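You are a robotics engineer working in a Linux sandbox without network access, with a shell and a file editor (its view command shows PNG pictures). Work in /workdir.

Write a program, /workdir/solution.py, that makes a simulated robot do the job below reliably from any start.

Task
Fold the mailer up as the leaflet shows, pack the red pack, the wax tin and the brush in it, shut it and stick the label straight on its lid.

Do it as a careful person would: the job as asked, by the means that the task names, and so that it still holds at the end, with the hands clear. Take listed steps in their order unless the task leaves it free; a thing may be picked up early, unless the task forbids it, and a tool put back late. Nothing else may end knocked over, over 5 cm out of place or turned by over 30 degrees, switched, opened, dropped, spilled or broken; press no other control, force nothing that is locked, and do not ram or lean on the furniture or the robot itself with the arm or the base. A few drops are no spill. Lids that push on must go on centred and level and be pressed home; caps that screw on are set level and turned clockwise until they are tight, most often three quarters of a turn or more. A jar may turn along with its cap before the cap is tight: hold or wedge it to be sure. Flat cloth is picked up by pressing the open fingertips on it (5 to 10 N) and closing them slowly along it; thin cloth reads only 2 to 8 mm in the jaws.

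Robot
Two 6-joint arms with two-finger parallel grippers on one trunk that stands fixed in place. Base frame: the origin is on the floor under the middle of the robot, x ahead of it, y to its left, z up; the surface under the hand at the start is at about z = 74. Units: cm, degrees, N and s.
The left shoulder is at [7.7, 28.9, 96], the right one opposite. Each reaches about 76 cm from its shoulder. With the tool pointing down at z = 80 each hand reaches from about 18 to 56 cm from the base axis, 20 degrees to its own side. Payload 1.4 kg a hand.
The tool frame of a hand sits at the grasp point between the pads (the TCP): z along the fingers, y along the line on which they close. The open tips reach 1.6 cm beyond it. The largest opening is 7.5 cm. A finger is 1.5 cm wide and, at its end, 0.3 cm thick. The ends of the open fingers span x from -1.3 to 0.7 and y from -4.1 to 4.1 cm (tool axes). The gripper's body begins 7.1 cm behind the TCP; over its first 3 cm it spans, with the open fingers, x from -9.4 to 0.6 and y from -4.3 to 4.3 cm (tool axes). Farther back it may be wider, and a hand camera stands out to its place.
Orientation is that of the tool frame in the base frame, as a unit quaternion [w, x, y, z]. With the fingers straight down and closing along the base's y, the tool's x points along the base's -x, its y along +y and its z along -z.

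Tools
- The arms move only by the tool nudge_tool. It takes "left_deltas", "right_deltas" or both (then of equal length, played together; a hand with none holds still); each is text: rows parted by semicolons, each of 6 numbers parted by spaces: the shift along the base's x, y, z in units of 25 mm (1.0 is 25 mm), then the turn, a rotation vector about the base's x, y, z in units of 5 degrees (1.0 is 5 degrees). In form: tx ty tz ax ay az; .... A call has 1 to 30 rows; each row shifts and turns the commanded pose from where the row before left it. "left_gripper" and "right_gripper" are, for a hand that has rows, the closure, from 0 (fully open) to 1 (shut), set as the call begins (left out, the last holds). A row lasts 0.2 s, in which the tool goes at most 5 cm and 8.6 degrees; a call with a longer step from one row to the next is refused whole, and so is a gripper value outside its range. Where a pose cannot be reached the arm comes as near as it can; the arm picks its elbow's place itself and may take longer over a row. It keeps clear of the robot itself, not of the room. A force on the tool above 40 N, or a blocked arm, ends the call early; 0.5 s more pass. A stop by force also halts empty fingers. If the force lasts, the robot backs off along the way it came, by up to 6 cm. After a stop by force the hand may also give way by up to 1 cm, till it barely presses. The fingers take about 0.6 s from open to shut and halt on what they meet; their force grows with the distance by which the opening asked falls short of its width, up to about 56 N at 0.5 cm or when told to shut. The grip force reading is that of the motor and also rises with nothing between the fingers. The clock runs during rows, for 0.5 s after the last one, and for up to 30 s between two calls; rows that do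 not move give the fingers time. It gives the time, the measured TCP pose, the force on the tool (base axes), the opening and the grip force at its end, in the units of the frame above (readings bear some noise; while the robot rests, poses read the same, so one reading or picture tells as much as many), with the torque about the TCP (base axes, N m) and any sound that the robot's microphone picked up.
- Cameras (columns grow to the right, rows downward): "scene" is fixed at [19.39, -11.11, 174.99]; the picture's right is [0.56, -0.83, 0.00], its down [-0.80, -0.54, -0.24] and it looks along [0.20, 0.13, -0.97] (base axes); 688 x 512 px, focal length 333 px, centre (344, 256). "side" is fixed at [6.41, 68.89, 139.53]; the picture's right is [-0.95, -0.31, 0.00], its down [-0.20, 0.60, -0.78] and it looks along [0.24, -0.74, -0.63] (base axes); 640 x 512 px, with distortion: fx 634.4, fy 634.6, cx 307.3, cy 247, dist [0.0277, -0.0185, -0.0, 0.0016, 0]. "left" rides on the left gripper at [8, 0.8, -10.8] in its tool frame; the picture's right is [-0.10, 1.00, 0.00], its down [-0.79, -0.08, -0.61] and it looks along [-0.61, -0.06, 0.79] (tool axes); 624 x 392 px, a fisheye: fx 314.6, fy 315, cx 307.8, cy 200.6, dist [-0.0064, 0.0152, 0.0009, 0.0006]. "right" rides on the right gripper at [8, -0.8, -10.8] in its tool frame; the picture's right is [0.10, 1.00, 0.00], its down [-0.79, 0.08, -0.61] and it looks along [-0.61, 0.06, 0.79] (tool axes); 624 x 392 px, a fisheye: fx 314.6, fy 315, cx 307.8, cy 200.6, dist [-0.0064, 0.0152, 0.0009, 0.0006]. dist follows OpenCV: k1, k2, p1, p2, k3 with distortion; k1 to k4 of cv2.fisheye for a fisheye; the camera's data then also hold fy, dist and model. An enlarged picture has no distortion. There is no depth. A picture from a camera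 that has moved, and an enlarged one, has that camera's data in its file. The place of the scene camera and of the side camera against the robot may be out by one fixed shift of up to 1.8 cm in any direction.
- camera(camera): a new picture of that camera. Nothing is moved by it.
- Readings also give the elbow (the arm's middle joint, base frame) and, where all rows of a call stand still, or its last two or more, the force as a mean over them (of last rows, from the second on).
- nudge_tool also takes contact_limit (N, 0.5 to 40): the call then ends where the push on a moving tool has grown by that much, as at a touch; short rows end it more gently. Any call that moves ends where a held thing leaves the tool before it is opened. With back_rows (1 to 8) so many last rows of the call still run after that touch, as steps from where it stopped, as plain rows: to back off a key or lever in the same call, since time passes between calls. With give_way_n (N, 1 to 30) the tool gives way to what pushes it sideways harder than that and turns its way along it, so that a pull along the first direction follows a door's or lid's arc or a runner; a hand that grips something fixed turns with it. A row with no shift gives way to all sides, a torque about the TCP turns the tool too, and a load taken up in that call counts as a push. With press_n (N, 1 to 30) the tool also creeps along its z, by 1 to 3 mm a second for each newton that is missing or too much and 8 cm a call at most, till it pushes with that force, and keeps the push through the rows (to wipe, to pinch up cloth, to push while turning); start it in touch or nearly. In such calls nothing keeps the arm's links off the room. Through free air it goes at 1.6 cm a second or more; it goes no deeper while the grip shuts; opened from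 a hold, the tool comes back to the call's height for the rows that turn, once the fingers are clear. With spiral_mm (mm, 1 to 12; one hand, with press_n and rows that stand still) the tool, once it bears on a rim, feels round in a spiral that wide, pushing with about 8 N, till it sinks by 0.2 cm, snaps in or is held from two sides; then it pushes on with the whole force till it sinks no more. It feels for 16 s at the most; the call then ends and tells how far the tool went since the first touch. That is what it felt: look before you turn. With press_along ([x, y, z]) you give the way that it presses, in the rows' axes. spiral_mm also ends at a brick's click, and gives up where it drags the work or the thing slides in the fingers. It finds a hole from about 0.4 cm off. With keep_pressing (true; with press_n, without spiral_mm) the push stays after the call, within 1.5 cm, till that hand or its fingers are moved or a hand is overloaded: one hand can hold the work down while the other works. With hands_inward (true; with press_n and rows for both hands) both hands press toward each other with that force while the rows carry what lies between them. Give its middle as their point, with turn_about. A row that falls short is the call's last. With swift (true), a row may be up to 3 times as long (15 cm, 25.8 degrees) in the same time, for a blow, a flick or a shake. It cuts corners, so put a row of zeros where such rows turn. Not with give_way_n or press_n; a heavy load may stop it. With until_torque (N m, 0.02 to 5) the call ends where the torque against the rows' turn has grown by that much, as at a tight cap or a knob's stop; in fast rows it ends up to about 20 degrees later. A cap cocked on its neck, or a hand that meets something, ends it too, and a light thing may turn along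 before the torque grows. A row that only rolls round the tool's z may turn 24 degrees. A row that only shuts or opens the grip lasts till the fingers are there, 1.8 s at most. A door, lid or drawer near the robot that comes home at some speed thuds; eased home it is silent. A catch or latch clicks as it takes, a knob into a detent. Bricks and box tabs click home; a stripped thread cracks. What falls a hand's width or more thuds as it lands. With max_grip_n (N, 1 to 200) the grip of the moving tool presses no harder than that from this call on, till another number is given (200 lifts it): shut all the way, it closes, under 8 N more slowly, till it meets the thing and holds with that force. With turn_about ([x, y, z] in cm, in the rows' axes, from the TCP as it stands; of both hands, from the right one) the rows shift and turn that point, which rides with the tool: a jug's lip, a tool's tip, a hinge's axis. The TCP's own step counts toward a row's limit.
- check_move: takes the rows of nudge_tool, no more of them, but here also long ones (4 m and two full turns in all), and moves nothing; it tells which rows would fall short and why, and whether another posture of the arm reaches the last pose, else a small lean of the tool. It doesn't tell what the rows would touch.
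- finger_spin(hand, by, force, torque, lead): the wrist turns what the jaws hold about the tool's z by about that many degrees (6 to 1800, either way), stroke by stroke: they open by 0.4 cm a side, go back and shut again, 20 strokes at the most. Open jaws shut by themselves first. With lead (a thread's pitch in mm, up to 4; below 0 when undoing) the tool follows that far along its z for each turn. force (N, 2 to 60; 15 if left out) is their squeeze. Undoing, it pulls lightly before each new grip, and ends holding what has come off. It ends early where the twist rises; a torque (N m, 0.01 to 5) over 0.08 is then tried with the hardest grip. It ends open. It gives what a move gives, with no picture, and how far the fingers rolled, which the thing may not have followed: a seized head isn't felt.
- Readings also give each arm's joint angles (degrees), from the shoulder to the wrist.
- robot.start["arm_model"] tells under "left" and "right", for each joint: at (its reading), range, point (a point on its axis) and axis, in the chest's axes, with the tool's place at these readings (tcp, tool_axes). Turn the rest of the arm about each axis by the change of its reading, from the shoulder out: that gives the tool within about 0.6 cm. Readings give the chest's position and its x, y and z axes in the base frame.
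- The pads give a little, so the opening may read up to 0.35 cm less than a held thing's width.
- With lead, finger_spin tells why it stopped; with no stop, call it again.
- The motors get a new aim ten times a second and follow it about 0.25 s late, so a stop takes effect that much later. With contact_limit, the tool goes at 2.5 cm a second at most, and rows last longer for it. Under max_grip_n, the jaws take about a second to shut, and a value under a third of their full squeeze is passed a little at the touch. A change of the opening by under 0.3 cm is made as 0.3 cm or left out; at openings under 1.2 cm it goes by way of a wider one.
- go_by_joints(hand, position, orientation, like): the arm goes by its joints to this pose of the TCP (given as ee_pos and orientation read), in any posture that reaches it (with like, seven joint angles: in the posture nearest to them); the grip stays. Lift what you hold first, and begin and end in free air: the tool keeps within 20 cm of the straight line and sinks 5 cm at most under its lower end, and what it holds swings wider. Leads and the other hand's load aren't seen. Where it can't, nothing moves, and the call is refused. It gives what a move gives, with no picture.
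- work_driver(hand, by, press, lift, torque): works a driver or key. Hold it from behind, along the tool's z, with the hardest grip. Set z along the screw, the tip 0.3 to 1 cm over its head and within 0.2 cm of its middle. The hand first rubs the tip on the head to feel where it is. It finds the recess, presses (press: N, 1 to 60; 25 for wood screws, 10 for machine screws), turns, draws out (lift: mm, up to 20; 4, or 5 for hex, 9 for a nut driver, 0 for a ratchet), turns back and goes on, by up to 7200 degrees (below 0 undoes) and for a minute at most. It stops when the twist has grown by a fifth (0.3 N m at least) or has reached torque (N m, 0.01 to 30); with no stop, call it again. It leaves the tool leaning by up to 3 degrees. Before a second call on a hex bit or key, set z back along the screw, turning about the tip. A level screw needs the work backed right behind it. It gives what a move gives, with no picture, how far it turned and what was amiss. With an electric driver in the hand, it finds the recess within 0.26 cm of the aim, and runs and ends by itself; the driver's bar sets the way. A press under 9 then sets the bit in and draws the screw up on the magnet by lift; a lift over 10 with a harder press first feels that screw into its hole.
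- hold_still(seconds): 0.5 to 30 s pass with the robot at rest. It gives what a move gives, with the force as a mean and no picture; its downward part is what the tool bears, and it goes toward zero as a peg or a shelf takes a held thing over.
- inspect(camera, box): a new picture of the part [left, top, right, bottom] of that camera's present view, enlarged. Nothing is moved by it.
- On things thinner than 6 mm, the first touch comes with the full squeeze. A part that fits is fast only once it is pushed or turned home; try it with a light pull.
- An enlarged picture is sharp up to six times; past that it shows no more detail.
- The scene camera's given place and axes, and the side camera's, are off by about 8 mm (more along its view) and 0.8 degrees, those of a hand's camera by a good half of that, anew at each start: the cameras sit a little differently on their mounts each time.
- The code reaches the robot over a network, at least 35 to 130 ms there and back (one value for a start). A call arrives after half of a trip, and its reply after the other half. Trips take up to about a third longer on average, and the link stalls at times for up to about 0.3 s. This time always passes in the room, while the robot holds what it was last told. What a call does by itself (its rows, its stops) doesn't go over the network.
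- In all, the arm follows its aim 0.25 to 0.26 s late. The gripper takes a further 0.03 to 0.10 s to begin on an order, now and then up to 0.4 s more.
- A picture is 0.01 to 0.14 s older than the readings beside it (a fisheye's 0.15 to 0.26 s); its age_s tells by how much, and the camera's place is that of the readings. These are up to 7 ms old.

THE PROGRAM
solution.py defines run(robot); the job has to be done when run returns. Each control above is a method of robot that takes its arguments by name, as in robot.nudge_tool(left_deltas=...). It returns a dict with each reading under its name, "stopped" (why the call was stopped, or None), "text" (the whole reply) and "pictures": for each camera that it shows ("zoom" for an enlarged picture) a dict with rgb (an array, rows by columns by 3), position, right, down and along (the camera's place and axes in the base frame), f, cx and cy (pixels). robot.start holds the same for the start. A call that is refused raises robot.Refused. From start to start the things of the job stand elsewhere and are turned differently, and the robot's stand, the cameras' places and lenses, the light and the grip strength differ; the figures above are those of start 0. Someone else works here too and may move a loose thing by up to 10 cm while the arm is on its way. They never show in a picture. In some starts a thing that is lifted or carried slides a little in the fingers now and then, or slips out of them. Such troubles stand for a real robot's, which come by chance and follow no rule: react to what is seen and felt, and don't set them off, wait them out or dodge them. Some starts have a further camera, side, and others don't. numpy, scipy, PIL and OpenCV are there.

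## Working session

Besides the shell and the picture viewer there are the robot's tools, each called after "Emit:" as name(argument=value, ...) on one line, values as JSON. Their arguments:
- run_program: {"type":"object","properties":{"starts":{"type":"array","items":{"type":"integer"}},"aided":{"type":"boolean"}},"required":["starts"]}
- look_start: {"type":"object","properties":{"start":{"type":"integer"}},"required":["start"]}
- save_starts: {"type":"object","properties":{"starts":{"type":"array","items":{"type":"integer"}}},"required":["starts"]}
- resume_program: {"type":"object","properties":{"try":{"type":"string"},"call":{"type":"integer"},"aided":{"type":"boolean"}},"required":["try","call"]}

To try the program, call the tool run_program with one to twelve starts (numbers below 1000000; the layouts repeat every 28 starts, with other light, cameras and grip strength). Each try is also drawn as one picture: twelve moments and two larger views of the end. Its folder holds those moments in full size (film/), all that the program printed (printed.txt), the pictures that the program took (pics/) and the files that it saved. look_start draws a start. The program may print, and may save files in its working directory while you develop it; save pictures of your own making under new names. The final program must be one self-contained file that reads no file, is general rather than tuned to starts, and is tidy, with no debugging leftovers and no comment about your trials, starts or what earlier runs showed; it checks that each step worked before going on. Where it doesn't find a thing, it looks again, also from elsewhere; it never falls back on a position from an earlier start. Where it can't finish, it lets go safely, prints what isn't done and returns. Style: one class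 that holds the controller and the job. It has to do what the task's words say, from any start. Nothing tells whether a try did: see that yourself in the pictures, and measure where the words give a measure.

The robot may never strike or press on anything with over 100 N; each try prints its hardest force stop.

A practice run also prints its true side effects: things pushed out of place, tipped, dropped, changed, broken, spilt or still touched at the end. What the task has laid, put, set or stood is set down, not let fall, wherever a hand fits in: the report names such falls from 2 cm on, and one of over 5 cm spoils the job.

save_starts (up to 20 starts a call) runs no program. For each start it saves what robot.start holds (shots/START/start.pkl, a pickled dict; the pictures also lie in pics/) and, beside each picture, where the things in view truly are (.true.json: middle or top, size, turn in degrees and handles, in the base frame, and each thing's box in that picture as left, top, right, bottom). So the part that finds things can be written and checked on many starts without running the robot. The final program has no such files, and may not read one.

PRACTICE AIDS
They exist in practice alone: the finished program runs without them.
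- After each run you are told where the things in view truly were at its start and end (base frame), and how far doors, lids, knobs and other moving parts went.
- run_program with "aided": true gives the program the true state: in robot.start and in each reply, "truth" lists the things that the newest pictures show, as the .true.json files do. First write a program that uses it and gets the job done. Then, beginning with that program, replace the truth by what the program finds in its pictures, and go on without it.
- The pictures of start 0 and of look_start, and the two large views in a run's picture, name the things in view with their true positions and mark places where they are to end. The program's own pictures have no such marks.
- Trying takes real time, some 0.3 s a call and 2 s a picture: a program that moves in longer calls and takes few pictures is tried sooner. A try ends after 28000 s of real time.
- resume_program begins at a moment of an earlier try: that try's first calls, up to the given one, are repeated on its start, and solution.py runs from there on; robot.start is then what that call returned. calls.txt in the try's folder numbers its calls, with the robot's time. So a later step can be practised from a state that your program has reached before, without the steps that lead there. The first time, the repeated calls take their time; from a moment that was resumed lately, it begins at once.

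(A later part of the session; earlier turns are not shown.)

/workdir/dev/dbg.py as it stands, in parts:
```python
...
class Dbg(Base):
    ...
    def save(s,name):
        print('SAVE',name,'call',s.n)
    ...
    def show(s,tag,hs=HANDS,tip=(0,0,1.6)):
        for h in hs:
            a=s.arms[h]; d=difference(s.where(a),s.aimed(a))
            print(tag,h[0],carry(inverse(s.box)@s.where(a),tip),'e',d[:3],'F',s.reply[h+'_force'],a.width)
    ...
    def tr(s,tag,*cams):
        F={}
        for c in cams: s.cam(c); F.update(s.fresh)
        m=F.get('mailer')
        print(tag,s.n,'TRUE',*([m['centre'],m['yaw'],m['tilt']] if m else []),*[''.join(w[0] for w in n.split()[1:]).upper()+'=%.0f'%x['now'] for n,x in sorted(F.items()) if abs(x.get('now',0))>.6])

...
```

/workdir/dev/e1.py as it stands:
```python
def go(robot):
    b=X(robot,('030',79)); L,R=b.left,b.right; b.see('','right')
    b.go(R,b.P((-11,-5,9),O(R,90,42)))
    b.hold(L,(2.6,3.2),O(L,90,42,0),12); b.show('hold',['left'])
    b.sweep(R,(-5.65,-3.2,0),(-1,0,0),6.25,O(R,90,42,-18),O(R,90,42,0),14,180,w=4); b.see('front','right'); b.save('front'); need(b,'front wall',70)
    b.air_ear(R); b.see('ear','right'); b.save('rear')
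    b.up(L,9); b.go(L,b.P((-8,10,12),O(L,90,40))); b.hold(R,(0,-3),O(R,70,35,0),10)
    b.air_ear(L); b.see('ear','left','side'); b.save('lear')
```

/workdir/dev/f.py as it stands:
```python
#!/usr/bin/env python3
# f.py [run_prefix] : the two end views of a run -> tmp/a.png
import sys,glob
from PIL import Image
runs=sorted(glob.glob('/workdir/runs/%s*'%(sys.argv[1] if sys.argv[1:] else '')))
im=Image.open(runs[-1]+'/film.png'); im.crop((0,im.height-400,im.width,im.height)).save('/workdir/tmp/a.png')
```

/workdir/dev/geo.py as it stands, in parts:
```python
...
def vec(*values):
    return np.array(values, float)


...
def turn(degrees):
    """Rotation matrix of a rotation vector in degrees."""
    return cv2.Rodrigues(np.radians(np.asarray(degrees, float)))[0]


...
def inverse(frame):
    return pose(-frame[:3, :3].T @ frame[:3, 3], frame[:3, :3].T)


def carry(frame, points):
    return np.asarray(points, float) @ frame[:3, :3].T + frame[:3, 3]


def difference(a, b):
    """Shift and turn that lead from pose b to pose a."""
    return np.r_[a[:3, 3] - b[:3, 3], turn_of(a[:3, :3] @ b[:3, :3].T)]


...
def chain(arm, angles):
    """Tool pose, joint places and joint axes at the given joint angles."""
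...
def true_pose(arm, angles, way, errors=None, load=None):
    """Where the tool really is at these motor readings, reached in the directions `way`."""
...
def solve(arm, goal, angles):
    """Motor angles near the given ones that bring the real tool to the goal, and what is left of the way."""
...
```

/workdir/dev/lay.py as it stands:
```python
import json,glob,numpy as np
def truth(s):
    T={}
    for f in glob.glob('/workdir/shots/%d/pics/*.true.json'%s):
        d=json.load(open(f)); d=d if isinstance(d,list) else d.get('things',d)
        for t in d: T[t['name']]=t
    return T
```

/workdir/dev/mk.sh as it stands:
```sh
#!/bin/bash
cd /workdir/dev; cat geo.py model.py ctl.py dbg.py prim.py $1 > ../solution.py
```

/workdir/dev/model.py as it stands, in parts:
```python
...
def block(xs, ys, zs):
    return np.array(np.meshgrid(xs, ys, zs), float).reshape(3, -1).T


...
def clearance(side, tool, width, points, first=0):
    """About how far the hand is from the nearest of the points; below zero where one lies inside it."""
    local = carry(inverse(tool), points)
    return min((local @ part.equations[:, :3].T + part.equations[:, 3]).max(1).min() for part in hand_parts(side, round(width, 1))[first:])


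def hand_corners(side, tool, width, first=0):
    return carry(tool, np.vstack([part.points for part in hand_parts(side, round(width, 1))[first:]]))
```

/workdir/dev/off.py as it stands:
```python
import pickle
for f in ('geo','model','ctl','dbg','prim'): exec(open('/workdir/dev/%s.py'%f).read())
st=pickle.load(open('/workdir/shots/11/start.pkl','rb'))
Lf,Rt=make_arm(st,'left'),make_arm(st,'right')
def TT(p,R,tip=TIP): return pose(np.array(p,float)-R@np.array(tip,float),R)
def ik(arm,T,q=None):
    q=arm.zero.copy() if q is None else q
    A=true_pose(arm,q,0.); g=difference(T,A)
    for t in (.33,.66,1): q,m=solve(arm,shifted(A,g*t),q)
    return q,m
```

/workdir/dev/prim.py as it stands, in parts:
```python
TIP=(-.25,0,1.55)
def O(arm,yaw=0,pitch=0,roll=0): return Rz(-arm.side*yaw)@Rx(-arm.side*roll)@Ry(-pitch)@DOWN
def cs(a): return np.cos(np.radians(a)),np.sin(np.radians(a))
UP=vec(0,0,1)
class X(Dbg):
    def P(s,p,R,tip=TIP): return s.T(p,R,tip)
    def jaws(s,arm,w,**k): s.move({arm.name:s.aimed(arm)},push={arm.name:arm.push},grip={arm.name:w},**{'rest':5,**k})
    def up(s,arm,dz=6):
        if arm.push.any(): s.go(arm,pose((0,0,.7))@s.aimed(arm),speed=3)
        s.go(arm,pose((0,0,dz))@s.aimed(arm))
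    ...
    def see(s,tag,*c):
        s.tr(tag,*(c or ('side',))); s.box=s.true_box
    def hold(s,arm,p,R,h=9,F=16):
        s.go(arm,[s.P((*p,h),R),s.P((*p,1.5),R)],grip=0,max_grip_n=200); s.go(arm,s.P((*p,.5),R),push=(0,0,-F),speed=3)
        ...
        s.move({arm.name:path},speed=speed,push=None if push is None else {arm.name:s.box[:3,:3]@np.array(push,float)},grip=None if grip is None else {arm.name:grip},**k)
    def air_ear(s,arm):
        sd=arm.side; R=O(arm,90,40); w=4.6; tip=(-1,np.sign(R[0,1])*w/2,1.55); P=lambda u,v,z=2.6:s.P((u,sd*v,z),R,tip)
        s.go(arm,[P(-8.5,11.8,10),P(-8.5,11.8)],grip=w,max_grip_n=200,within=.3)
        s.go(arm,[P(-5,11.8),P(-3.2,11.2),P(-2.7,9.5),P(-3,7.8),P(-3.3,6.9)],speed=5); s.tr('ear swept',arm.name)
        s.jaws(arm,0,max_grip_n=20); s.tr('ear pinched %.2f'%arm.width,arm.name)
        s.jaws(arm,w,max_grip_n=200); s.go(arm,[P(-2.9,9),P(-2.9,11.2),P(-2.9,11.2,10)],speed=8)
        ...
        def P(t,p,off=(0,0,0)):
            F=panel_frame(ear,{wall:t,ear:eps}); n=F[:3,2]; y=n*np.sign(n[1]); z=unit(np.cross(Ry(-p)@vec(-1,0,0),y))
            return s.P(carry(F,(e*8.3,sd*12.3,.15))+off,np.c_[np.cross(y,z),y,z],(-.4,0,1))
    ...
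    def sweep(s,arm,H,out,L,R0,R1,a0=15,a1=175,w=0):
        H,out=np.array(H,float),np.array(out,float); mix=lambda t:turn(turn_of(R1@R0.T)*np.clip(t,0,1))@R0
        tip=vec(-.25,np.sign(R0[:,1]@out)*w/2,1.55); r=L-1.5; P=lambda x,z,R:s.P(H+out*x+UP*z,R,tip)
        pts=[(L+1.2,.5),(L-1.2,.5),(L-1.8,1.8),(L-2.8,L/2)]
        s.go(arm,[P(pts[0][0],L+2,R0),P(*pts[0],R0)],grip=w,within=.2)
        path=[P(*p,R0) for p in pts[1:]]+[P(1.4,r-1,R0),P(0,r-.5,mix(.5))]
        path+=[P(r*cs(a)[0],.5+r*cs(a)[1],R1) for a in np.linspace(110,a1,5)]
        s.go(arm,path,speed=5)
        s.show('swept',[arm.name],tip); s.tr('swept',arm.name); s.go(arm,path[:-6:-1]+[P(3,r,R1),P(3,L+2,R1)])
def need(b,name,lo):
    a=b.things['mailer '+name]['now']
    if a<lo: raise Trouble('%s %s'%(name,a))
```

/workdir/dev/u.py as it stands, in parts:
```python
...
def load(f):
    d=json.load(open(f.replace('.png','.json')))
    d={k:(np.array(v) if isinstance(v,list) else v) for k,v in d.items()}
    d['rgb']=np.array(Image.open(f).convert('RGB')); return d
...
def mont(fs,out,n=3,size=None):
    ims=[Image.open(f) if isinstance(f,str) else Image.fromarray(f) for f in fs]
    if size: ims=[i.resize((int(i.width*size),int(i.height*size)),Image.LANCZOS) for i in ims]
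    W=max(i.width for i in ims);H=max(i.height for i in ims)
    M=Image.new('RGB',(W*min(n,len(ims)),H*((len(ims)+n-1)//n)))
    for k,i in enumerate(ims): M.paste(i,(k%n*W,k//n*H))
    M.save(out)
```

Emit:
resume_program(try="030_start11", call=79, aided=true)

```text
start 11: the program ran to its end; ended at 166 s after 7 calls; force stops 1, the hardest at 41 N; side effects: so mailer is still touched; picture: runs/032_start11/film.png
truly, at the start (base frame, cm): mailer middle [40.7, 4.3, 74.1], turned -89.0 degrees; red pack middle [36.5, -25.7, 74.8], turned -16.0 degrees; mailer inside top [41.1, 4.3, 74.3], turned -89.0 degrees; wax tin middle [55.3, -17.1, 74.8], turned 142.0 degrees; brush middle [45.2, -26.0, 74.9], turned 73.0 degrees; label middle [39.4, 39.2, 81.5], turned -87.0 degrees; mailer right inner wall middle [40.9, -15.6, 74.1], turned to 0.0 degrees (shut 90.0, open 0.0); mailer left front ear middle [31.9, 16.2, 74.1], turned to -0.0 degrees (shut 90.0, open 0.0); mailer front wall middle [31.9, 4.2, 74.1], turned to 0.0 degrees (shut 90.0, open 0.0); mailer right wall top middle [40.8, -12.2, 74.1], turned to 0.0 degrees (shut 90.0, open 0.0); mailer right outer wall middle [40.8, -8.7, 74.1], turned to -0.0 degrees (shut 90.0, open 0.0); mailer right front ear middle [32.1, -7.8, 74.1], turned to -0.0 degrees (shut 90.0, open 0.0); mailer left outer wall middle [40.5, 17.3, 74.1], turned to -0.0 degrees (shut 90.0, open 0.0); mailer left wall top middle [40.5, 20.8, 74.1], turned to 0.0 degrees (shut 90.0, open 0.0); mailer left inner wall middle [40.5, 24.2, 74.1], turned to 0.0 degrees (shut 90.0, open 0.0); mailer right back ear middle [49.5, -7.6, 74.1], turned to 0.0 degrees (shut 90.0, open 0.0)
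truly, at the end (base frame, cm): mailer middle [40.5, 4.7, 74.1], turned -89.0 degrees; red pack middle [36.5, -25.7, 74.8], turned -16.0 degrees; mailer inside top [40.9, 4.7, 74.3], turned -89.0 degrees; wax tin middle [55.3, -17.1, 74.8], turned 142.0 degrees; brush middle [45.2, -26.0, 74.9], turned 73.0 degrees; label middle [39.4, 39.2, 81.5], turned -87.0 degrees; mailer front wall middle [31.8, 4.6, 74.7], turned to 10.4 degrees (shut 90.0, open 0.0); mailer right front ear middle [32.1, -7.4, 74.7], turned to 0.3 degrees (shut 90.0, open 0.0); mailer back wall middle [49.3, 4.9, 74.1], turned to -0.0 degrees (shut 90.0, open 0.0); mailer left back ear middle [49.0, 14.8, 76.6], turned to 80.1 degrees (shut 90.0, open 0.0); mailer left outer wall middle [40.3, 17.7, 74.2], turned to 0.0 degrees (shut 90.0, open 0.0); mailer left wall top middle [40.3, 21.2, 74.2], turned to 0.0 degrees (shut 90.0, open 0.0); mailer left front ear middle [31.7, 16.6, 74.7], turned to 0.0 degrees (shut 90.0, open 0.0); mailer right outer wall middle [40.7, -8.3, 74.2], turned to 0.0 degrees (shut 90.0, open 0.0); mailer left inner wall middle [40.2, 24.7, 74.2], turned to 0.0 degrees (shut 90.0, open 0.0); mailer right back ear middle [49.3, -5.0, 76.6], turned to 80.6 degrees (shut 90.0, open 0.0)
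truly, parts that move: mailer right inner wall turns from 90 (shut) to 0 (open) degrees: 0 at the start, 0 to 0 on the way, -0 at the end; mailer left front ear turns from 90 (shut) to 0 (open) degrees: -0 at the start, -0 to -0 on the way, 0 at the end; mailer front wall turns from 90 (shut) to 0 (open) degrees: 0 at the start, 0 to 10.4 on the way, 10.4 at the end; mailer right wall top turns from 90 (shut) to 0 (open) degrees: 0 at the start, 0 to 0 on the way, -0 at the end; mailer right outer wall turns from 90 (shut) to 0 (open) degrees: -0 at the start, -0 to -0 on the way, 0 at the end; mailer right front ear turns from 90 (shut) to 0 (open) degrees: -0 at the start, -0 to 0.3 on the way, 0.3 at the end; mailer left outer wall turns from 90 (shut) to 0 (open) degrees: -0 at the start, -0 to -0 on the way, 0 at the end; mailer left wall top turns from 90 (shut) to 0 (open) degrees: 0 at the start, 0 to 0 on the way, 0 at the end
 80 TRUE [40.5, 4.7, 74.2] -89.0 0 FW=10 RBE=81
hold l [2.04 3.71 0.3 ] e [-0.54  0.33  0.02] F [-2.5, 3.1, 20.8] 0.0
TROUBLE Trouble('stopped in row 3 (right hand): the force on the tool passed its limit at 41 N (the readings are from after the stop); the commanded pose is now the measured one') [('go', 484), ('sweep', 472), ('go', 452)] b.sweep(R,(-5.65,-3.2,0),(-1,0,0),6.25,O(R,90,42,-18),O(R,90,42,0),14,180,w=4); b.see('fro
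```

```bash
cd /workdir/dev; python3 f.py 032; cat ../runs/032*/calls.txt | tail -4; ls ../runs/032*/film
```

```text
83 160.9 s nudge_tool
84 163.4 s nudge_tool
85 164.6 s nudge_tool
86 166.0 s nudge_tool
00_152s.png
01_152s.png
02_152s.png
03_161s.png
04_161s.png
05_161s.png
06_161s.png
07_161s.png
08_161s.png
09_166s.png
10_166s.png
11_166s.png
```

View /workdir/tmp/a.png

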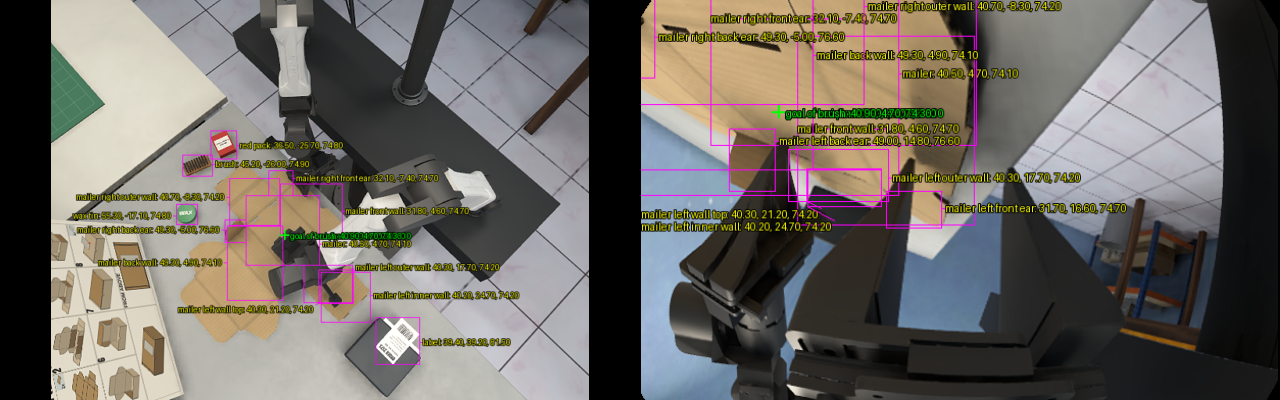

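```bash
cd /workdir/dev; cat > st.py <<'EOF'
import sys
from off import *
def states(run):
    f=open(glob.glob('/workdir/runs/%s*/states.pkl'%run)[0],'rb'); o=[]
    while f.peek(1): o.append(pickle.load(f))
    return o
if __name__=='__main__':
  for d in states(sys.argv[1]):
    if d['n']>=int(sys.argv[3]) and d['n']<=int((sys.argv+[9999])[4]):
        a=d['arms'][sys.argv[2]]; T=true_pose(a,a.angles,a.way); B=inverse(d['box'])
        print(d['n'],'q',a.angles.round(1),'tcp',carry(B@T,TIP),'low',hand_corners(a.side,T,a.width)[:,2].min().round(2)-74,'cmd-read',difference(a.command,chain(a,a.angles)[0]),a.width)
EOF
python3 st.py 032 right 81
```

```text
81 q [ 40.7  11.5 130.7   6.3  58.1 -41. ] tcp [-11.06  -5.13   9.22] low 8.689999999999998 cmd-read [ 0.03  0.16  0.4   1.72  0.16 -0.15] 7.48
82 q [ 40.6  11.6 130.7   6.   57.8 -41.1] tcp [-11.04  -5.02   9.26] low 8.739999999999995 cmd-read [ 0.01  0.07  0.36  1.38  0.16 -0.28] 7.48
83 q [ 40.7  11.5 130.7   5.9  57.9 -40.9] tcp [-11.05  -5.02   9.26] low 8.730000000000004 cmd-read [ 0.02  0.06  0.36  1.42  0.17 -0.19] 7.48
84 q [ 50.3  25.1 145.8 -33.4  73.4 -40.7] tcp [-11.76  -4.19   1.06] low -0.060000000000002274 cmd-read [ 0.09  0.46 -0.72  0.4  -1.04  0.12] 3.98
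85 q [ 50.3  25.2 145.7 -33.4  73.4 -40.7] tcp [-11.75  -4.15   1.04] low -0.0799999999999983 cmd-read [ 0.75  1.62 -0.4   2.19 -2.45  0.43] 3.98
86 q [ 50.3  25.  145.8 -33.3  73.3 -40.6] tcp [-11.8   -4.2    1.09] low -0.030000000000001137 cmd-read [ 0.01  0.02  0.01  0.04 -0.04  0.  ] 3.98
```

```bash
cd /workdir/dev; python3 - <<'EOF'
s=open('prim.py').read()
s=s.replace("P=lambda x,z,R:s.P(H+out*x+UP*z,R,tip)","P=lambda x,z,R:s.P(H+out*x+UP*(z+.75*abs(R[2,0])+.3*abs(R[2,1])),R,tip)")
open('prim.py','w').write(s)
EOF
./mk.sh e1.py
```

```text
(no output)
```

Emit:
resume_program(try="030_start11", call=79, aided=true)

```text
start 11: the program ran to its end; ended at 174 s after 11 calls; force stops 0; side effects: so mailer is still touched; picture: runs/033_start11/film.png
truly, at the start (base frame, cm): mailer middle [40.7, 4.3, 74.1], turned -89.0 degrees; red pack middle [36.5, -25.7, 74.8], turned -16.0 degrees; mailer inside top [41.1, 4.3, 74.3], turned -89.0 degrees; wax tin middle [55.3, -17.1, 74.8], turned 142.0 degrees; brush middle [45.2, -26.0, 74.9], turned 73.0 degrees; label middle [39.4, 39.2, 81.5], turned -87.0 degrees; mailer right inner wall middle [40.9, -15.6, 74.1], turned to 0.0 degrees (shut 90.0, open 0.0); mailer left front ear middle [31.9, 16.2, 74.1], turned to -0.0 degrees (shut 90.0, open 0.0); mailer front wall middle [31.9, 4.2, 74.1], turned to 0.0 degrees (shut 90.0, open 0.0); mailer right wall top middle [40.8, -12.2, 74.1], turned to 0.0 degrees (shut 90.0, open 0.0); mailer right outer wall middle [40.8, -8.7, 74.1], turned to -0.0 degrees (shut 90.0, open 0.0); mailer right front ear middle [32.1, -7.8, 74.1], turned to -0.0 degrees (shut 90.0, open 0.0); mailer left outer wall middle [40.5, 17.3, 74.1],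 turned to -0.0 degrees (shut 90.0, open 0.0); mailer left wall top middle [40.5, 20.8, 74.1], turned to 0.0 degrees (shut 90.0, open 0.0); mailer left inner wall middle [40.5, 24.2, 74.1], turned to 0.0 degrees (shut 90.0, open 0.0); mailer right back ear middle [49.5, -7.6, 74.1], turned to 0.0 degrees (shut 90.0, open 0.0)
truly, at the end (base frame, cm): mailer middle [42.6, 4.4, 74.1], turned -80.0 degrees; red pack middle [36.5, -25.7, 74.8], turned -16.0 degrees; mailer inside top [43.0, 4.5, 74.3], turned -80.0 degrees; wax tin middle [55.3, -17.1, 74.8], turned 142.0 degrees; brush middle [45.2, -26.0, 74.9], turned 73.0 degrees; label middle [39.4, 39.2, 81.5], turned -87.0 degrees; mailer back wall middle [51.3, 6.0, 74.2], turned to 0.0 degrees (shut 90.0, open 0.0); mailer left back ear middle [49.4, 15.7, 76.6], turned to 80.0 degrees (shut 90.0, open 0.0); mailer left outer wall middle [40.3, 17.2, 74.2], turned to 0.1 degrees (shut 90.0, open 0.0); mailer front wall middle [34.1, 2.8, 74.9], turned to 14.0 degrees (shut 90.0, open 0.0); mailer left wall top middle [39.7, 20.6, 74.2], turned to 0.0 degrees (shut 90.0, open 0.0); mailer left front ear middle [32.0, 14.7, 74.9], turned to 0.0 degrees (shut 90.0, open 0.0); mailer right front ear middle [36.3, -8.9, 74.9], turned to 0.3 degrees (shut 90.0, open 0.0); mailer left inner wall middle [39.1, 24.0, 74.2], turned to 0.0 degrees (shut 90.0, open 0.0); mailer right back ear middle [52.9, -3.8, 76.6], turned to 80.5 degrees (shut 90.0, open 0.0); mailer lid middle [59.8, 7.5, 74.2], turned to -0.0 degrees (shut 90.0, open 0.0)
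truly, parts that move: mailer right inner wall turns from 90 (shut) to 0 (open) degrees: 0 at the start, 0 to 0 on the way, -0 at the end; mailer left front ear turns from 90 (shut) to 0 (open) degrees: -0 at the start, -0 to -0 on the way, 0 at the end; mailer front wall turns from 90 (shut) to 0 (open) degrees: 0 at the start, 0 to 14 on the way, 14 at the end; mailer right wall top turns from 90 (shut) to 0 (open) degrees: 0 at the start, 0 to 0 on the way, -0 at the end; mailer right outer wall turns from 90 (shut) to 0 (open) degrees: -0 at the start, -0 to -0 on the way, 0 at the end; mailer right front ear turns from 90 (shut) to 0 (open) degrees: -0 at the start, -0 to 0.3 on the way, 0.3 at the end; mailer left outer wall turns from 90 (shut) to 0 (open) degrees: -0 at the start, -0 to 0.1 on the way, 0.1 at the end; mailer left wall top turns from 90 (shut) to 0 (open) degrees: 0 at the start, 0 to 0 on the way, 0 at the end
 80 TRUE [40.5, 4.7, 74.2] -89.0 0 FW=10 RBE=81
hold l [2.07 3.75 0.31] e [-0.51  0.37  0.03] F [-2.6, 3.2, 21.0] 0.0
swept r [-1.01 -3.25  1.13] e [-0.11 -0.03  0.15] F [-4.6, -1.4, 2.2] 3.98
swept 88 TRUE [42.6, 4.4, 74.1] -80.0 0 FW=14 LBE=80 RBE=80
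front 90 TRUE [42.6, 4.4, 74.1] -80.0 0 FW=14 LBE=80 RBE=80
SAVE front call 90
TROUBLE Trouble('front wall 14.0') [('go', 484), ('need', 479)] b.sweep(R,(-5.65,-3.2,0),(-1,0,0),6.25,O(R,90,42,-18),O(R,90,42,0),14,180,w=4); b.see('fro
```

```bash
cd /workdir/dev; cat ../runs/033*/calls.txt | tail -11; python3 st.py 033 right 84 87; cat > e1.py <<'EOF'
def go(robot):
    b=X(robot,('033',85)); L,R=b.left,b.right; b.see('','right')
    Rr=O(R,90,42,-18); tip=vec(-.25,2,1.55); P=lambda x,z:b.P((-5.65-x,-3.2,z+.57),Rr,tip)
    for x,z in [(6.2,.5),(5.05,.5),(4.8,1.1),(4.45,1.8),(4,2.5),(3.45,3.1),(2.4,3.4)]:
        b.go(R,P(x,z),speed=5); b.show('',['right'],tip);  b.tr('','right')
EOF
./mk.sh e1.py
```

```text
80 152.6 s camera
81 154.4 s nudge_tool
82 158.3 s nudge_tool
83 160.9 s nudge_tool
84 163.4 s nudge_tool
85 164.6 s nudge_tool
86 165.8 s nudge_tool
87 171.3 s nudge_tool
88 171.4 s camera
89 174.3 s nudge_tool
90 174.4 s camera
84 q [ 50.5  24.9 145.2 -33.9  73.5 -40.8] tcp [-11.36  -3.59   1.57] low 0.4099999999999966 cmd-read [-0.27 -0.12 -0.66 -0.53 -0.05 -0.14] 3.98
85 q [ 50.4  25.2 144.8 -34.1  73.4 -40.9] tcp [-11.18  -3.4    1.62] low 0.4399999999999977 cmd-read [ 0.18  0.68 -0.13  0.56 -0.88 -0.01] 3.98
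86 q [ 50.8  25.2 144.9 -34.9  73.7 -40.9] tcp [-11.12  -3.1    1.78] low 0.5799999999999983 cmd-read [ 0.09  0.57 -0.2   0.31 -0.52  0.09] 3.98
87 q [ 31.8  42.8 103.4   7.4  53.6 -50.9] tcp [ 0.99 -3.23  1.14] low 0.6299999999999955 cmd-read [ 0.55  0.25 -0.38  0.99 -0.17  0.12] 3.98
```

Emit:
resume_program(try="033_start11", call=85, aided=true)

```text
start 11: the program ran to its end; ended at 175 s after 15 calls; force stops 0; side effects: so mailer is still touched; so mailer front is still touched; picture: runs/034_start11/film.png
truly, at the start (base frame, cm): mailer middle [40.7, 4.3, 74.1], turned -89.0 degrees; red pack middle [36.5, -25.7, 74.8], turned -16.0 degrees; mailer inside top [41.1, 4.3, 74.3], turned -89.0 degrees; wax tin middle [55.3, -17.1, 74.8], turned 142.0 degrees; brush middle [45.2, -26.0, 74.9], turned 73.0 degrees; label middle [39.4, 39.2, 81.5], turned -87.0 degrees; mailer right inner wall middle [40.9, -15.6, 74.1], turned to 0.0 degrees (shut 90.0, open 0.0); mailer left front ear middle [31.9, 16.2, 74.1], turned to -0.0 degrees (shut 90.0, open 0.0); mailer front wall middle [31.9, 4.2, 74.1], turned to 0.0 degrees (shut 90.0, open 0.0); mailer right wall top middle [40.8, -12.2, 74.1], turned to 0.0 degrees (shut 90.0, open 0.0); mailer right outer wall middle [40.8, -8.7, 74.1], turned to -0.0 degrees (shut 90.0, open 0.0); mailer right front ear middle [32.1, -7.8, 74.1], turned to -0.0 degrees (shut 90.0, open 0.0); mailer left outer wall middle [40.5, 17.3, 74.1], turned to -0.0 degrees (shut 90.0, open 0.0); mailer left wall top middle [40.5, 20.8, 74.1], turned to 0.0 degrees (shut 90.0, open 0.0); mailer left inner wall middle [40.5, 24.2, 74.1], turned to 0.0 degrees (shut 90.0, open 0.0); mailer right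 back ear middle [49.5, -7.6, 74.1], turned to 0.0 degrees (shut 90.0, open 0.0)
truly, at the end (base frame, cm): mailer middle [40.7, 4.7, 74.1], turned -88.0 degrees; red pack middle [36.5, -25.7, 74.8], turned -16.0 degrees; mailer inside top [41.1, 4.7, 74.3], turned -88.0 degrees; wax tin middle [55.3, -17.1, 74.8], turned 142.0 degrees; brush middle [45.2, -26.0, 74.9], turned 73.0 degrees; label middle [39.4, 39.2, 81.5], turned -87.0 degrees; mailer front wall middle [32.2, 4.4, 75.6], turned to 26.8 degrees (shut 90.0, open 0.0); mailer right front ear middle [32.7, -7.6, 75.5], turned to 0.3 degrees (shut 90.0, open 0.0); mailer back wall middle [49.5, 4.9, 74.2], turned to 0.0 degrees (shut 90.0, open 0.0); mailer left back ear middle [49.0, 14.8, 76.6], turned to 80.1 degrees (shut 90.0, open 0.0); mailer left outer wall middle [40.3, 17.6, 74.1], turned to 0.0 degrees (shut 90.0, open 0.0); mailer left wall top middle [40.2, 21.1, 74.2], turned to 0.0 degrees (shut 90.0, open 0.0); mailer left front ear middle [32.0, 16.4, 75.5], turned to 0.0 degrees (shut 90.0, open 0.0); mailer right outer wall middle [41.1, -8.3, 74.2], turned to 0.0 degrees (shut 90.0, open 0.0); mailer left inner wall middle [40.1, 24.6, 74.2], turned to 0.0 degrees (shut 90.0, open 0.0); mailer right wall top middle [41.2, -11.8, 74.2], turned to -0.0 degrees (shut 90.0, open 0.0)
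truly, parts that move: mailer right inner wall turns from 90 (shut) to 0 (open) degrees: 0 at the start, 0 to 0 on the way, -0 at the end; mailer left front ear turns from 90 (shut) to 0 (open) degrees: -0 at the start, -0 to -0 on the way, 0 at the end; mailer front wall turns from 90 (shut) to 0 (open) degrees: 0 at the start, 0 to 27.1 on the way, 26.8 at the end; mailer right wall top turns from 90 (shut) to 0 (open) degrees: 0 at the start, 0 to 0 on the way, -0 at the end; mailer right outer wall turns from 90 (shut) to 0 (open) degrees: -0 at the start, -0 to -0 on the way, 0 at the end; mailer right front ear turns from 90 (shut) to 0 (open) degrees: -0 at the start, -0 to 0.3 on the way, 0.3 at the end; mailer left outer wall turns from 90 (shut) to 0 (open) degrees: -0 at the start, -0 to -0 on the way, 0 at the end; mailer left wall top turns from 90 (shut) to 0 (open) degrees: 0 at the start, 0 to 0 on the way, 0 at the end
 86 TRUE [40.5, 4.7, 74.1] -89.0 0 FW=10 LBE=80 RBE=81
 r [-11.98  -3.4    0.94] e [-0.13 -0.18 -0.13] F [-3.6, -1.1, 1.5] 3.98
 88 TRUE [40.5, 4.7, 74.1] -89.0 0 FW=10 LBE=80
 r [-11.58  -3.34   0.66] e [-0.82 -0.11 -0.45] F [-4.4, -2.9, 1.9] 3.99
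 90 TRUE [40.5, 4.7, 74.1] -89.0 0 FW=10 LBE=80
 r [-11.41  -3.38   1.32] e [-0.9  -0.16 -0.38] F [-1.4, 0.0, -4.2] 3.99
 92 TRUE [40.5, 4.7, 74.1] -89.0 0 FW=16 LBE=80
 r [-11.25  -3.38   1.79] e [-1.09 -0.15 -0.61] F [-2.8, 0.5, -5.6] 3.99
 94 TRUE [40.5, 4.7, 74.1] -89.0 0 FW=21 LBE=80
 r [-11.09  -3.48   2.36] e [-1.34 -0.25 -0.76] F [-2.3, 1.4, -6.2] 3.99
 96 TRUE [40.5, 4.7, 74.1] -89.0 0 FW=25 LBE=80
 r [-10.98  -3.59   2.67] e [-1.76 -0.36 -1.08] F [-3.1, 1.1, -5.9] 4.0
 98 TRUE [40.5, 4.7, 74.1] -89.0 0 FW=27 LBE=80
 r [-10.73  -3.81   2.66] e [-2.51 -0.56 -1.43] F [-7.7, -2.1, 1.3] 4.0
 100 TRUE [40.7, 4.7, 74.1] -88.0 0 FW=27 LBE=80
```

```bash
cd /workdir/dev; python3 - <<'EOF'
from u import *
fs=sorted(glob.glob('/workdir/runs/034*/pics/*right.png'))
mont([np.array(Image.open(f).convert('RGB'))[60:300,220:480] for f in fs[-8:]],'/workdir/tmp/a.png',4,1.2)
EOF
```

```text
(no output)
```

View /workdir/tmp/a.png

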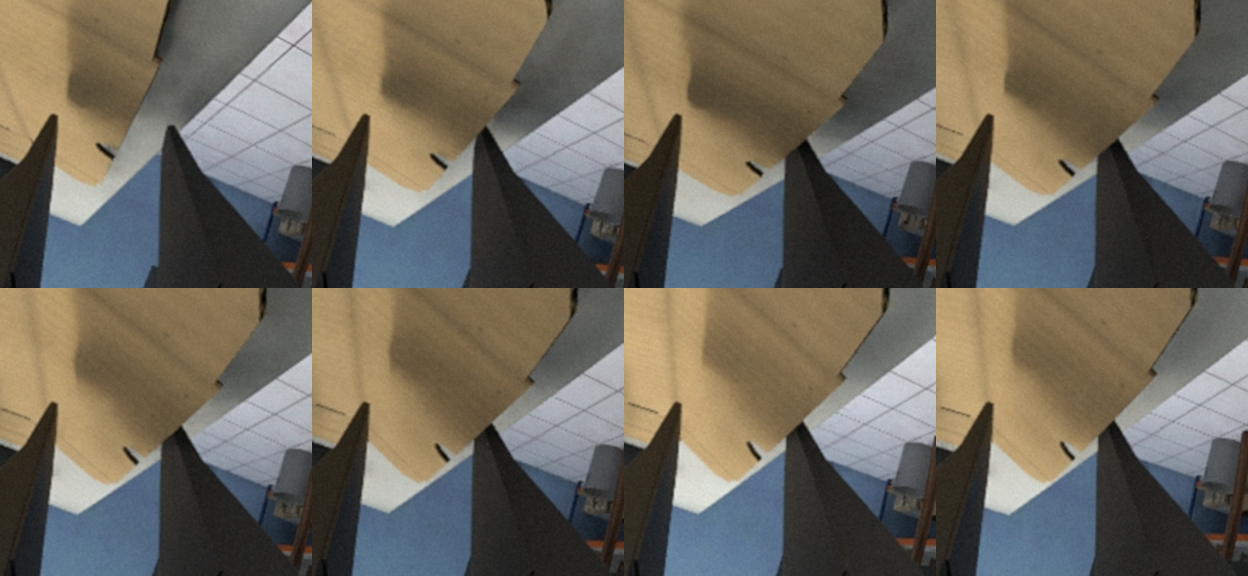

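```bash
cd /workdir/dev; python3 - <<'EOF'
s=open('prim.py').read()
s=s.replace("pts=[(L+1.2,.5),(L-1.2,.5),(L-1.8,1.8),(L-2.8,L/2)]","pts=[(L+1.2,.4),(L-.7,.5)]+[(L*cs(a)[0]-.8,L*cs(a)[1]-.5) for a in (20,35,50,65,78)]")
s=s.replace("[P(1.4,r-1,R0),P(0,r-.5,mix(.5))]","[P(-.6,r,mix(.5))]")
open('prim.py','w').write(s)
EOF
cat > e1.py <<'EOF'
def go(robot):
    b=X(robot,('033',83)); L,R=b.left,b.right; b.see('','right')
    b.sweep(R,(-5.65,-3.2,0),(-1,0,0),6.25,O(R,90,42,-18),O(R,90,42,0),14,183,w=4); b.see('front','right'); b.save('front'); need(b,'front wall',70)
    b.air_ear(R); b.see('ear','right'); b.save('rear')
    b.up(L,9); b.go(L,b.P((-8,10,12),O(L,90,40))); b.hold(R,(0,-3),O(R,70,35,0),10)
    b.air_ear(L); b.see('ear','left','side'); b.save('lear')
EOF
./mk.sh e1.py
```

```text
(no output)
```

Emit:
resume_program(try="033_start11", call=83, aided=true)

```text
start 11: the program ran to its end; ended at 174 s after 7 calls; force stops 0; side effects: so mailer is still touched; picture: runs/035_start11/film.png
truly, at the start (base frame, cm): mailer middle [40.7, 4.3, 74.1], turned -89.0 degrees; red pack middle [36.5, -25.7, 74.8], turned -16.0 degrees; mailer inside top [41.1, 4.3, 74.3], turned -89.0 degrees; wax tin middle [55.3, -17.1, 74.8], turned 142.0 degrees; brush middle [45.2, -26.0, 74.9], turned 73.0 degrees; label middle [39.4, 39.2, 81.5], turned -87.0 degrees; mailer right inner wall middle [40.9, -15.6, 74.1], turned to 0.0 degrees (shut 90.0, open 0.0); mailer left front ear middle [31.9, 16.2, 74.1], turned to -0.0 degrees (shut 90.0, open 0.0); mailer front wall middle [31.9, 4.2, 74.1], turned to 0.0 degrees (shut 90.0, open 0.0); mailer right wall top middle [40.8, -12.2, 74.1], turned to 0.0 degrees (shut 90.0, open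 0.0); mailer right outer wall middle [40.8, -8.7, 74.1], turned to -0.0 degrees (shut 90.0, open 0.0); mailer right front ear middle [32.1, -7.8, 74.1], turned to -0.0 degrees (shut 90.0, open 0.0); mailer left outer wall middle [40.5, 17.3, 74.1], turned to -0.0 degrees (shut 90.0, open 0.0); mailer left wall top middle [40.5, 20.8, 74.1], turned to 0.0 degrees (shut 90.0, open 0.0); mailer left inner wall middle [40.5, 24.2, 74.1], turned to 0.0 degrees (shut 90.0, open 0.0); mailer right back ear middle [49.5, -7.6, 74.1], turned to 0.0 degrees (shut 90.0, open 0.0)
truly, at the end (base frame, cm): mailer middle [40.5, 4.7, 74.1], turned -89.0 degrees; red pack middle [36.5, -25.7, 74.8], turned -16.0 degrees; mailer inside top [40.9, 4.7, 74.3], turned -89.0 degrees; wax tin middle [55.3, -17.1, 74.8], turned 142.0 degrees; brush middle [45.2, -26.0, 74.9], turned 73.0 degrees; label middle [39.4, 39.2, 81.5], turned -87.0 degrees; mailer back wall middle [49.4, 4.9, 74.1], turned to -0.0 degrees (shut 90.0, open 0.0); mailer left back ear middle [49.0, 14.8, 76.6], turned to 80.1 degrees (shut 90.0, open 0.0); mailer left outer wall middle [40.3, 17.7, 74.2], turned to 0.0 degrees (shut 90.0, open 0.0); mailer front wall middle [31.9, 4.6, 74.9], turned to 14.4 degrees (shut 90.0, open 0.0); mailer right front ear middle [32.2, -7.4, 74.9], turned to 0.3 degrees (shut 90.0, open 0.0); mailer left wall top middle [40.3, 21.2, 74.2], turned to 0.0 degrees (shut 90.0, open 0.0); mailer left front ear middle [31.8, 16.6, 74.9], turned to 0.0 degrees (shut 90.0, open 0.0); mailer right outer wall middle [40.7, -8.3, 74.2], turned to 0.0 degrees (shut 90.0, open 0.0); mailer left inner wall middle [40.2, 24.6, 74.2], turned to 0.0 degrees (shut 90.0, open 0.0); mailer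 right back ear middle [49.4, -5.0, 76.6], turned to 80.6 degrees (shut 90.0, open 0.0)
truly, parts that move: mailer right inner wall turns from 90 (shut) to 0 (open) degrees: 0 at the start, 0 to 0 on the way, -0 at the end; mailer left front ear turns from 90 (shut) to 0 (open) degrees: -0 at the start, -0 to -0 on the way, 0 at the end; mailer front wall turns from 90 (shut) to 0 (open) degrees: 0 at the start, 0 to 14.4 on the way, 14.4 at the end; mailer right wall top turns from 90 (shut) to 0 (open) degrees: 0 at the start, 0 to 0 on the way, -0 at the end; mailer right outer wall turns from 90 (shut) to 0 (open) degrees: -0 at the start, -0 to -0 on the way, 0 at the end; mailer right front ear turns from 90 (shut) to 0 (open) degrees: -0 at the start, -0 to 0.3 on the way, 0.3 at the end; mailer left outer wall turns from 90 (shut) to 0 (open) degrees: -0 at the start, -0 to -0 on the way, 0 at the end; mailer left wall top turns from 90 (shut) to 0 (open) degrees: 0 at the start, 0 to 0 on the way, 0 at the end
 84 TRUE [40.5, 4.7, 74.1] -89.0 0 FW=10 LBE=80 RBE=81
swept r [-0.92 -3.27  0.84] e [-0.02 -0.06  0.11] F [-5.3, -3.0, 1.9] 3.98
swept 88 TRUE [40.5, 4.7, 74.1] -89.0 0 FW=14 LBE=80 RBE=81
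front 90 TRUE [40.5, 4.7, 74.1] -89.0 0 FW=14 LBE=80 RBE=81
SAVE front call 90
TROUBLE Trouble('front wall 14.4') [('go', 482), ('need', 479)] b.sweep(R,(-5.65,-3.2,0),(-1,0,0),6.25,O(R,90,42,-18),O(R,90,42,0),14,183,w=4); b.see('fro
```

```bash
cd /workdir/dev; cat > k1.py <<'EOF'
from off import *
plate=block((16.5,13,9,5),np.arange(-42,42,1.),(79.2,81,83,85,86.2))
for arm in (Rt,Lf):
 for p in (0,20,42):
  for w in (3,5):
    o=[]
    for lean in (0,10,20,30,45):
        R=O(arm,90,p,-lean); tip=(-.25,-np.sign(R[0,1])*w/2,1.55)
        for x in np.arange(17,40,.5):
            if clearance(arm.side,TT((x,0,75),R,tip),w,plate)>.5: break
        o.append(x)
    print(arm.name,p,w,np.array(o))
from lay import truth
for s in range(28):
    T=truth(s); print(s,*['%s(%.0f,%.0f,%d)'%(n[:3],*T[n]['centre'][:2],(T[n]['yaw']+90 if n in('mailer','label') else T[n]['yaw'])) for n in ('mailer','label','red pack','wax tin','brush') if n in T])
EOF
python3 k1.py
```

```text
right 0 3 [20.  22.  24.  25.5 30.5]
right 0 5 [19.5 21.  23.  24.5 29. ]
right 20 3 [20.  22.  24.5 27.  30.5]
right 20 5 [20.  21.5 23.5 26.  29. ]
right 42 3 [20.  22.  24.5 27.  30.5]
right 42 5 [20.  22.  23.5 26.  29. ]
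left 0 3 [22.5 24.  25.  26.  30.5]
left 0 5 [22.5 24.  25.  26.  29. ]
left 20 3 [22.5 24.5 26.  27.  30.5]
left 20 5 [22.5 24.5 26.  27.  29. ]
left 42 3 [22.5 24.5 26.  27.  30.5]
left 42 5 [22.5 24.5 26.  27.  29. ]
0 mai(31,3,8) lab(38,33,2) red(22,-24,34) wax(35,-27,-168) bru(55,-17,-5)
1 mai(27,-5,-31) lab(44,19,0) red(24,-35,-85) wax(34,-39,-96) bru(50,-31,109)
2 mai(25,12,-23) lab(40,37,29) red(29,-17,-43) wax(43,-24,136) bru(41,-14,-37)
3 mai(42,9,-4) lab(43,38,25) red(34,-26,-70) wax(61,-17,-27) bru(46,-23,109)
4 mai(39,8,16) lab(45,40,-34) red(50,-21,-92) wax(29,-23,146) bru(61,-29,119)
5 mai(29,11,-4) lab(34,45,3) red(28,-23,91) wax(39,-20,-173) bru(52,-11,115)
6 mai(43,4,-25) lab(54,32,17) red(37,-37,-68) wax(61,-28,-71) bru(52,-30,-58)
7 mai(27,12,21) lab(43,37,23) red(26,-18,-140) wax(46,-5,56) bru(38,-17,-37)
8 mai(31,-2,5) lab(33,31,-1) red(42,-37,-30) wax(26,-36,-136) bru(50,-27,27)
9 mai(28,9,27) lab(25,37,20) red(44,-18,-157) wax(28,-25,-5) bru(50,-28,-167)
10 mai(38,3,-7) lab(34,40,-17) red(47,-30,35) wax(58,-20,163) bru(28,-33,102)
11 mai(41,4,1) lab(39,39,3) red(36,-26,-16) wax(55,-17,142) bru(45,-26,73)
12 mai(36,-1,-6) lab(54,34,17) red(53,-36,87) wax(35,-31,83) bru(65,-18,82)
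13 mai(38,2,27) lab(56,32,36) red(38,-28,65) wax(50,-29,-32) bru(63,-26,84)
14 mai(27,16,-21) lab(32,49,33) red(52,-19,16) wax(34,-13,-175) bru(43,-10,-169)
15 mai(34,-0,4) lab(42,32,-5) red(43,-28,28) wax(51,-22,-81) bru(60,-20,155)
16 mai(37,-3,5) lab(44,34,21) red(54,-34,-20) wax(42,-31,-118) bru(44,-40,23)
17 mai(33,17,17) lab(46,46,-2) red(43,-17,66) wax(51,-3,-151) bru(51,-18,176)
18 mai(22,-3,-10) lab(40,28,35) red(42,-22,131) wax(31,-29,38) bru(40,-34,-9)
19 mai(30,10,-20) lab(26,44,5) red(19,-21,-38) wax(48,-15,-97) bru(34,-24,-30)
20 mai(38,14,-6) lab(48,44,9) red(41,-24,87) wax(25,-16,71) bru(53,-11,165)
21 mai(38,9,-26) lab(49,38,-7) red(54,-22,12) wax(37,-20,-5) bru(25,-23,103)
22 mai(31,9,7) lab(38,40,-2) red(46,-13,59) wax(42,-23,-41) bru(67,-11,88)
23 mai(29,5,34) lab(29,36,11) red(32,-29,-30) wax(53,-10,54) bru(53,-22,120)
24 mai(30,1,4) lab(48,38,32) red(40,-26,82) wax(48,-21,-97) bru(62,-15,41)
25 mai(27,4,-13) lab(41,33,-23) red(28,-27,45) wax(50,-20,153) bru(34,-40,-15)
26 mai(33,-1,22) lab(54,36,-19) red(28,-28,61) wax(62,-11,-90) bru(53,-15,-59)
27 mai(23,-1,-12) lab(41,27,18) red(35,-28,-4) wax(53,-29,108) bru(49,-19,30)
```

```bash
cd /workdir/dev; python3 - <<'EOF'
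s=open('prim.py').read()
s=s.replace("    def air_ear(","""    def lever(s,arm,H,out,L,R,a0,by=55,F=14,N=8,steps=5):
        H,out=np.array(H,float),np.array(out,float); ax=np.cross(out,UP); k=-np.sign(R[:,1]@out)
        low=.5 if R[2,0]<-.03 else -.25; x=max(L*cs(a0)[0]+.7-7.5,-L-.3)
        P=lambda z,t,w:s.P(H+out*x+UP*z,turn(ax*t)@R,(low,k*w/2,1.6))
        s.go(arm,[P(L*cs(a0)[1]+2,0,7.5),P(L*cs(a0)[1]+.8,0,7.5)],grip=7.5,max_grip_n=200,within=.25)
        s.go(arm,P(.8,0,7.5),speed=6,rest=0); s.go(arm,P(.1,0,7.5),push=-UP*F,speed=3)
        q=arm.aim
        for top in range(20,by+1,3):
            q,m=solve(arm,P(.1,top+4,3),q)
            if m>.1: break
        s.jaws(arm,6.3,max_grip_n=N); o='lever %d w %.1f'%(top,arm.width)
        for t in np.linspace(0,top,steps+1)[1:]:
            s.go(arm,P(.1,t,arm.width-.7),grip=max(0,arm.width-1.5),push=-UP*F,rest=0); o+=' %.1f'%arm.width
        s.tr(o,arm.name); w=arm.width
        s.go(arm,P(.5,top,w)); s.go(arm,P(.8,top,5),grip=5,max_grip_n=200); s.go(arm,[P(3,top/2,7.5),P(L+2,0,7.5)],grip=7.5)
    def air_ear(""")
open('prim.py','w').write(s)
EOF
cat > e1.py <<'EOF'
def go(robot):
    b=X(robot,('030',79)); L,R=b.left,b.right; b.see('','right')
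    for i in range(5):
        a=b.things['mailer front wall']['now']
        if a>84: break
        b.lever(R,(-5.65,-6.5,0),(-1,0,0),6.25,O(R,90,25),a); b.see('rest','right')
EOF
./mk.sh e1.py
```

```text
(no output)
```

Emit:
resume_program(try="030_start11", call=79, aided=true)

```text
start 11: the program ran to its end; ended at 187 s after 24 calls; force stops 0; side effects: so mailer is still touched; so mailer front is still touched; picture: runs/036_start11/film.png
truly, at the start (base frame, cm): mailer middle [40.7, 4.3, 74.1], turned -89.0 degrees; red pack middle [36.5, -25.7, 74.8], turned -16.0 degrees; mailer inside top [41.1, 4.3, 74.3], turned -89.0 degrees; wax tin middle [55.3, -17.1, 74.8], turned 142.0 degrees; brush middle [45.2, -26.0, 74.9], turned 73.0 degrees; label middle [39.4, 39.2, 81.5], turned -87.0 degrees; mailer right inner wall middle [40.9, -15.6, 74.1], turned to 0.0 degrees (shut 90.0, open 0.0); mailer left front ear middle [31.9, 16.2, 74.1], turned to -0.0 degrees (shut 90.0, open 0.0); mailer front wall middle [31.9, 4.2, 74.1], turned to 0.0 degrees (shut 90.0, open 0.0); mailer right wall top middle [40.8, -12.2, 74.1], turned to 0.0 degrees (shut 90.0, open 0.0); mailer right outer wall middle [40.8, -8.7, 74.1], turned to -0.0 degrees (shut 90.0, open 0.0); mailer right front ear middle [32.1, -7.8, 74.1], turned to -0.0 degrees (shut 90.0, open 0.0); mailer left outer wall middle [40.5, 17.3, 74.1], turned to -0.0 degrees (shut 90.0, open 0.0); mailer left wall top middle [40.5, 20.8, 74.1], turned to 0.0 degrees (shut 90.0, open 0.0); mailer left inner wall middle [40.5, 24.2, 74.1], turned to 0.0 degrees (shut 90.0, open 0.0); mailer right back ear middle [49.5, -7.6, 74.1], turned to 0.0 degrees (shut 90.0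, open 0.0)
truly, at the end (base frame, cm): mailer middle [41.2, 4.9, 74.1], turned -91.0 degrees; red pack middle [36.5, -25.7, 74.8], turned -16.0 degrees; mailer inside top [41.6, 4.9, 74.3], turned -91.0 degrees; wax tin middle [55.3, -17.1, 74.8], turned 142.0 degrees; brush middle [45.2, -26.0, 74.9], turned 73.0 degrees; label middle [39.4, 39.2, 81.5], turned -87.0 degrees; mailer right front ear middle [35.6, -7.0, 77.2], turned to 0.3 degrees (shut 90.0, open 0.0); mailer front wall middle [35.8, 5.0, 77.3], turned to 94.2 degrees (shut 90.0, open 0.0); mailer right outer wall middle [41.0, -8.1, 74.2], turned to 0.0 degrees (shut 90.0, open 0.0); mailer right wall top middle [40.9, -11.6, 74.2], turned to -0.0 degrees (shut 90.0, open 0.0); mailer right inner wall middle [40.8, -15.0, 74.2], turned to -0.0 degrees (shut 90.0, open 0.0); mailer right back ear middle [49.7, -5.2, 76.6], turned to 80.6 degrees (shut 90.0, open 0.0); mailer back wall middle [50.0, 4.7, 74.2], turned to 0.0 degrees (shut 90.0, open 0.0); mailer left front ear middle [36.0, 17.0, 77.2], turned to 0.0 degrees (shut 90.0, open 0.0); mailer left outer wall middle [41.4, 17.9, 74.2], turned to 0.0 degrees (shut 90.0, open 0.0); mailer left inner wall middle [41.5, 24.8, 74.2], turned to -0.0 degrees (shut 90.0, open 0.0)
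truly, parts that move: mailer right inner wall turns from 90 (shut) to 0 (open) degrees: 0 at the start, 0 to 0 on the way, -0 at the end; mailer left front ear turns from 90 (shut) to 0 (open) degrees: -0 at the start, -0 to -0 on the way, 0 at the end; mailer front wall turns from 90 (shut) to 0 (open) degrees: 0 at the start, 0 to 94.2 on the way, 94.2 at the end; mailer right wall top turns from 90 (shut) to 0 (open) degrees: 0 at the start, 0 to 0 on the way, -0 at the end; mailer right outer wall turns from 90 (shut) to 0 (open) degrees: -0 at the start, -0 to 0.1 on the way, 0 at the end; mailer right front ear turns from 90 (shut) to 0 (open) degrees: -0 at the start, -0 to 0.3 on the way, 0.3 at the end; mailer left outer wall turns from 90 (shut) to 0 (open) degrees: -0 at the start, -0 to -0 on the way, 0 at the end; mailer left wall top turns from 90 (shut) to 0 (open) degrees: 0 at the start, 0 to 0 on the way, 0 at the end
 80 TRUE [40.5, 4.7, 74.2] -89.0 0 FW=10 RBE=81
lever 41 w 6.5 6.1 6.1 6.1 5.8 5.8 91 TRUE [40.6, 4.7, 74.1] -90.0 0 FW=54 RBE=81
rest 95 TRUE [41.0, 4.9, 74.2] -91.0 0 FW=27 RBE=81
TROUBLE Trouble('stopped in row 2 (right hand): the held thing left the tool; the commanded pose is now the measured one') [('go', 500), ('lever', 465), ('go', 452)] b.lever(R,(-5.65,-6.5,0),(-1,0,0),6.25,O(R,90,25),a); b.see('rest','right')
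```

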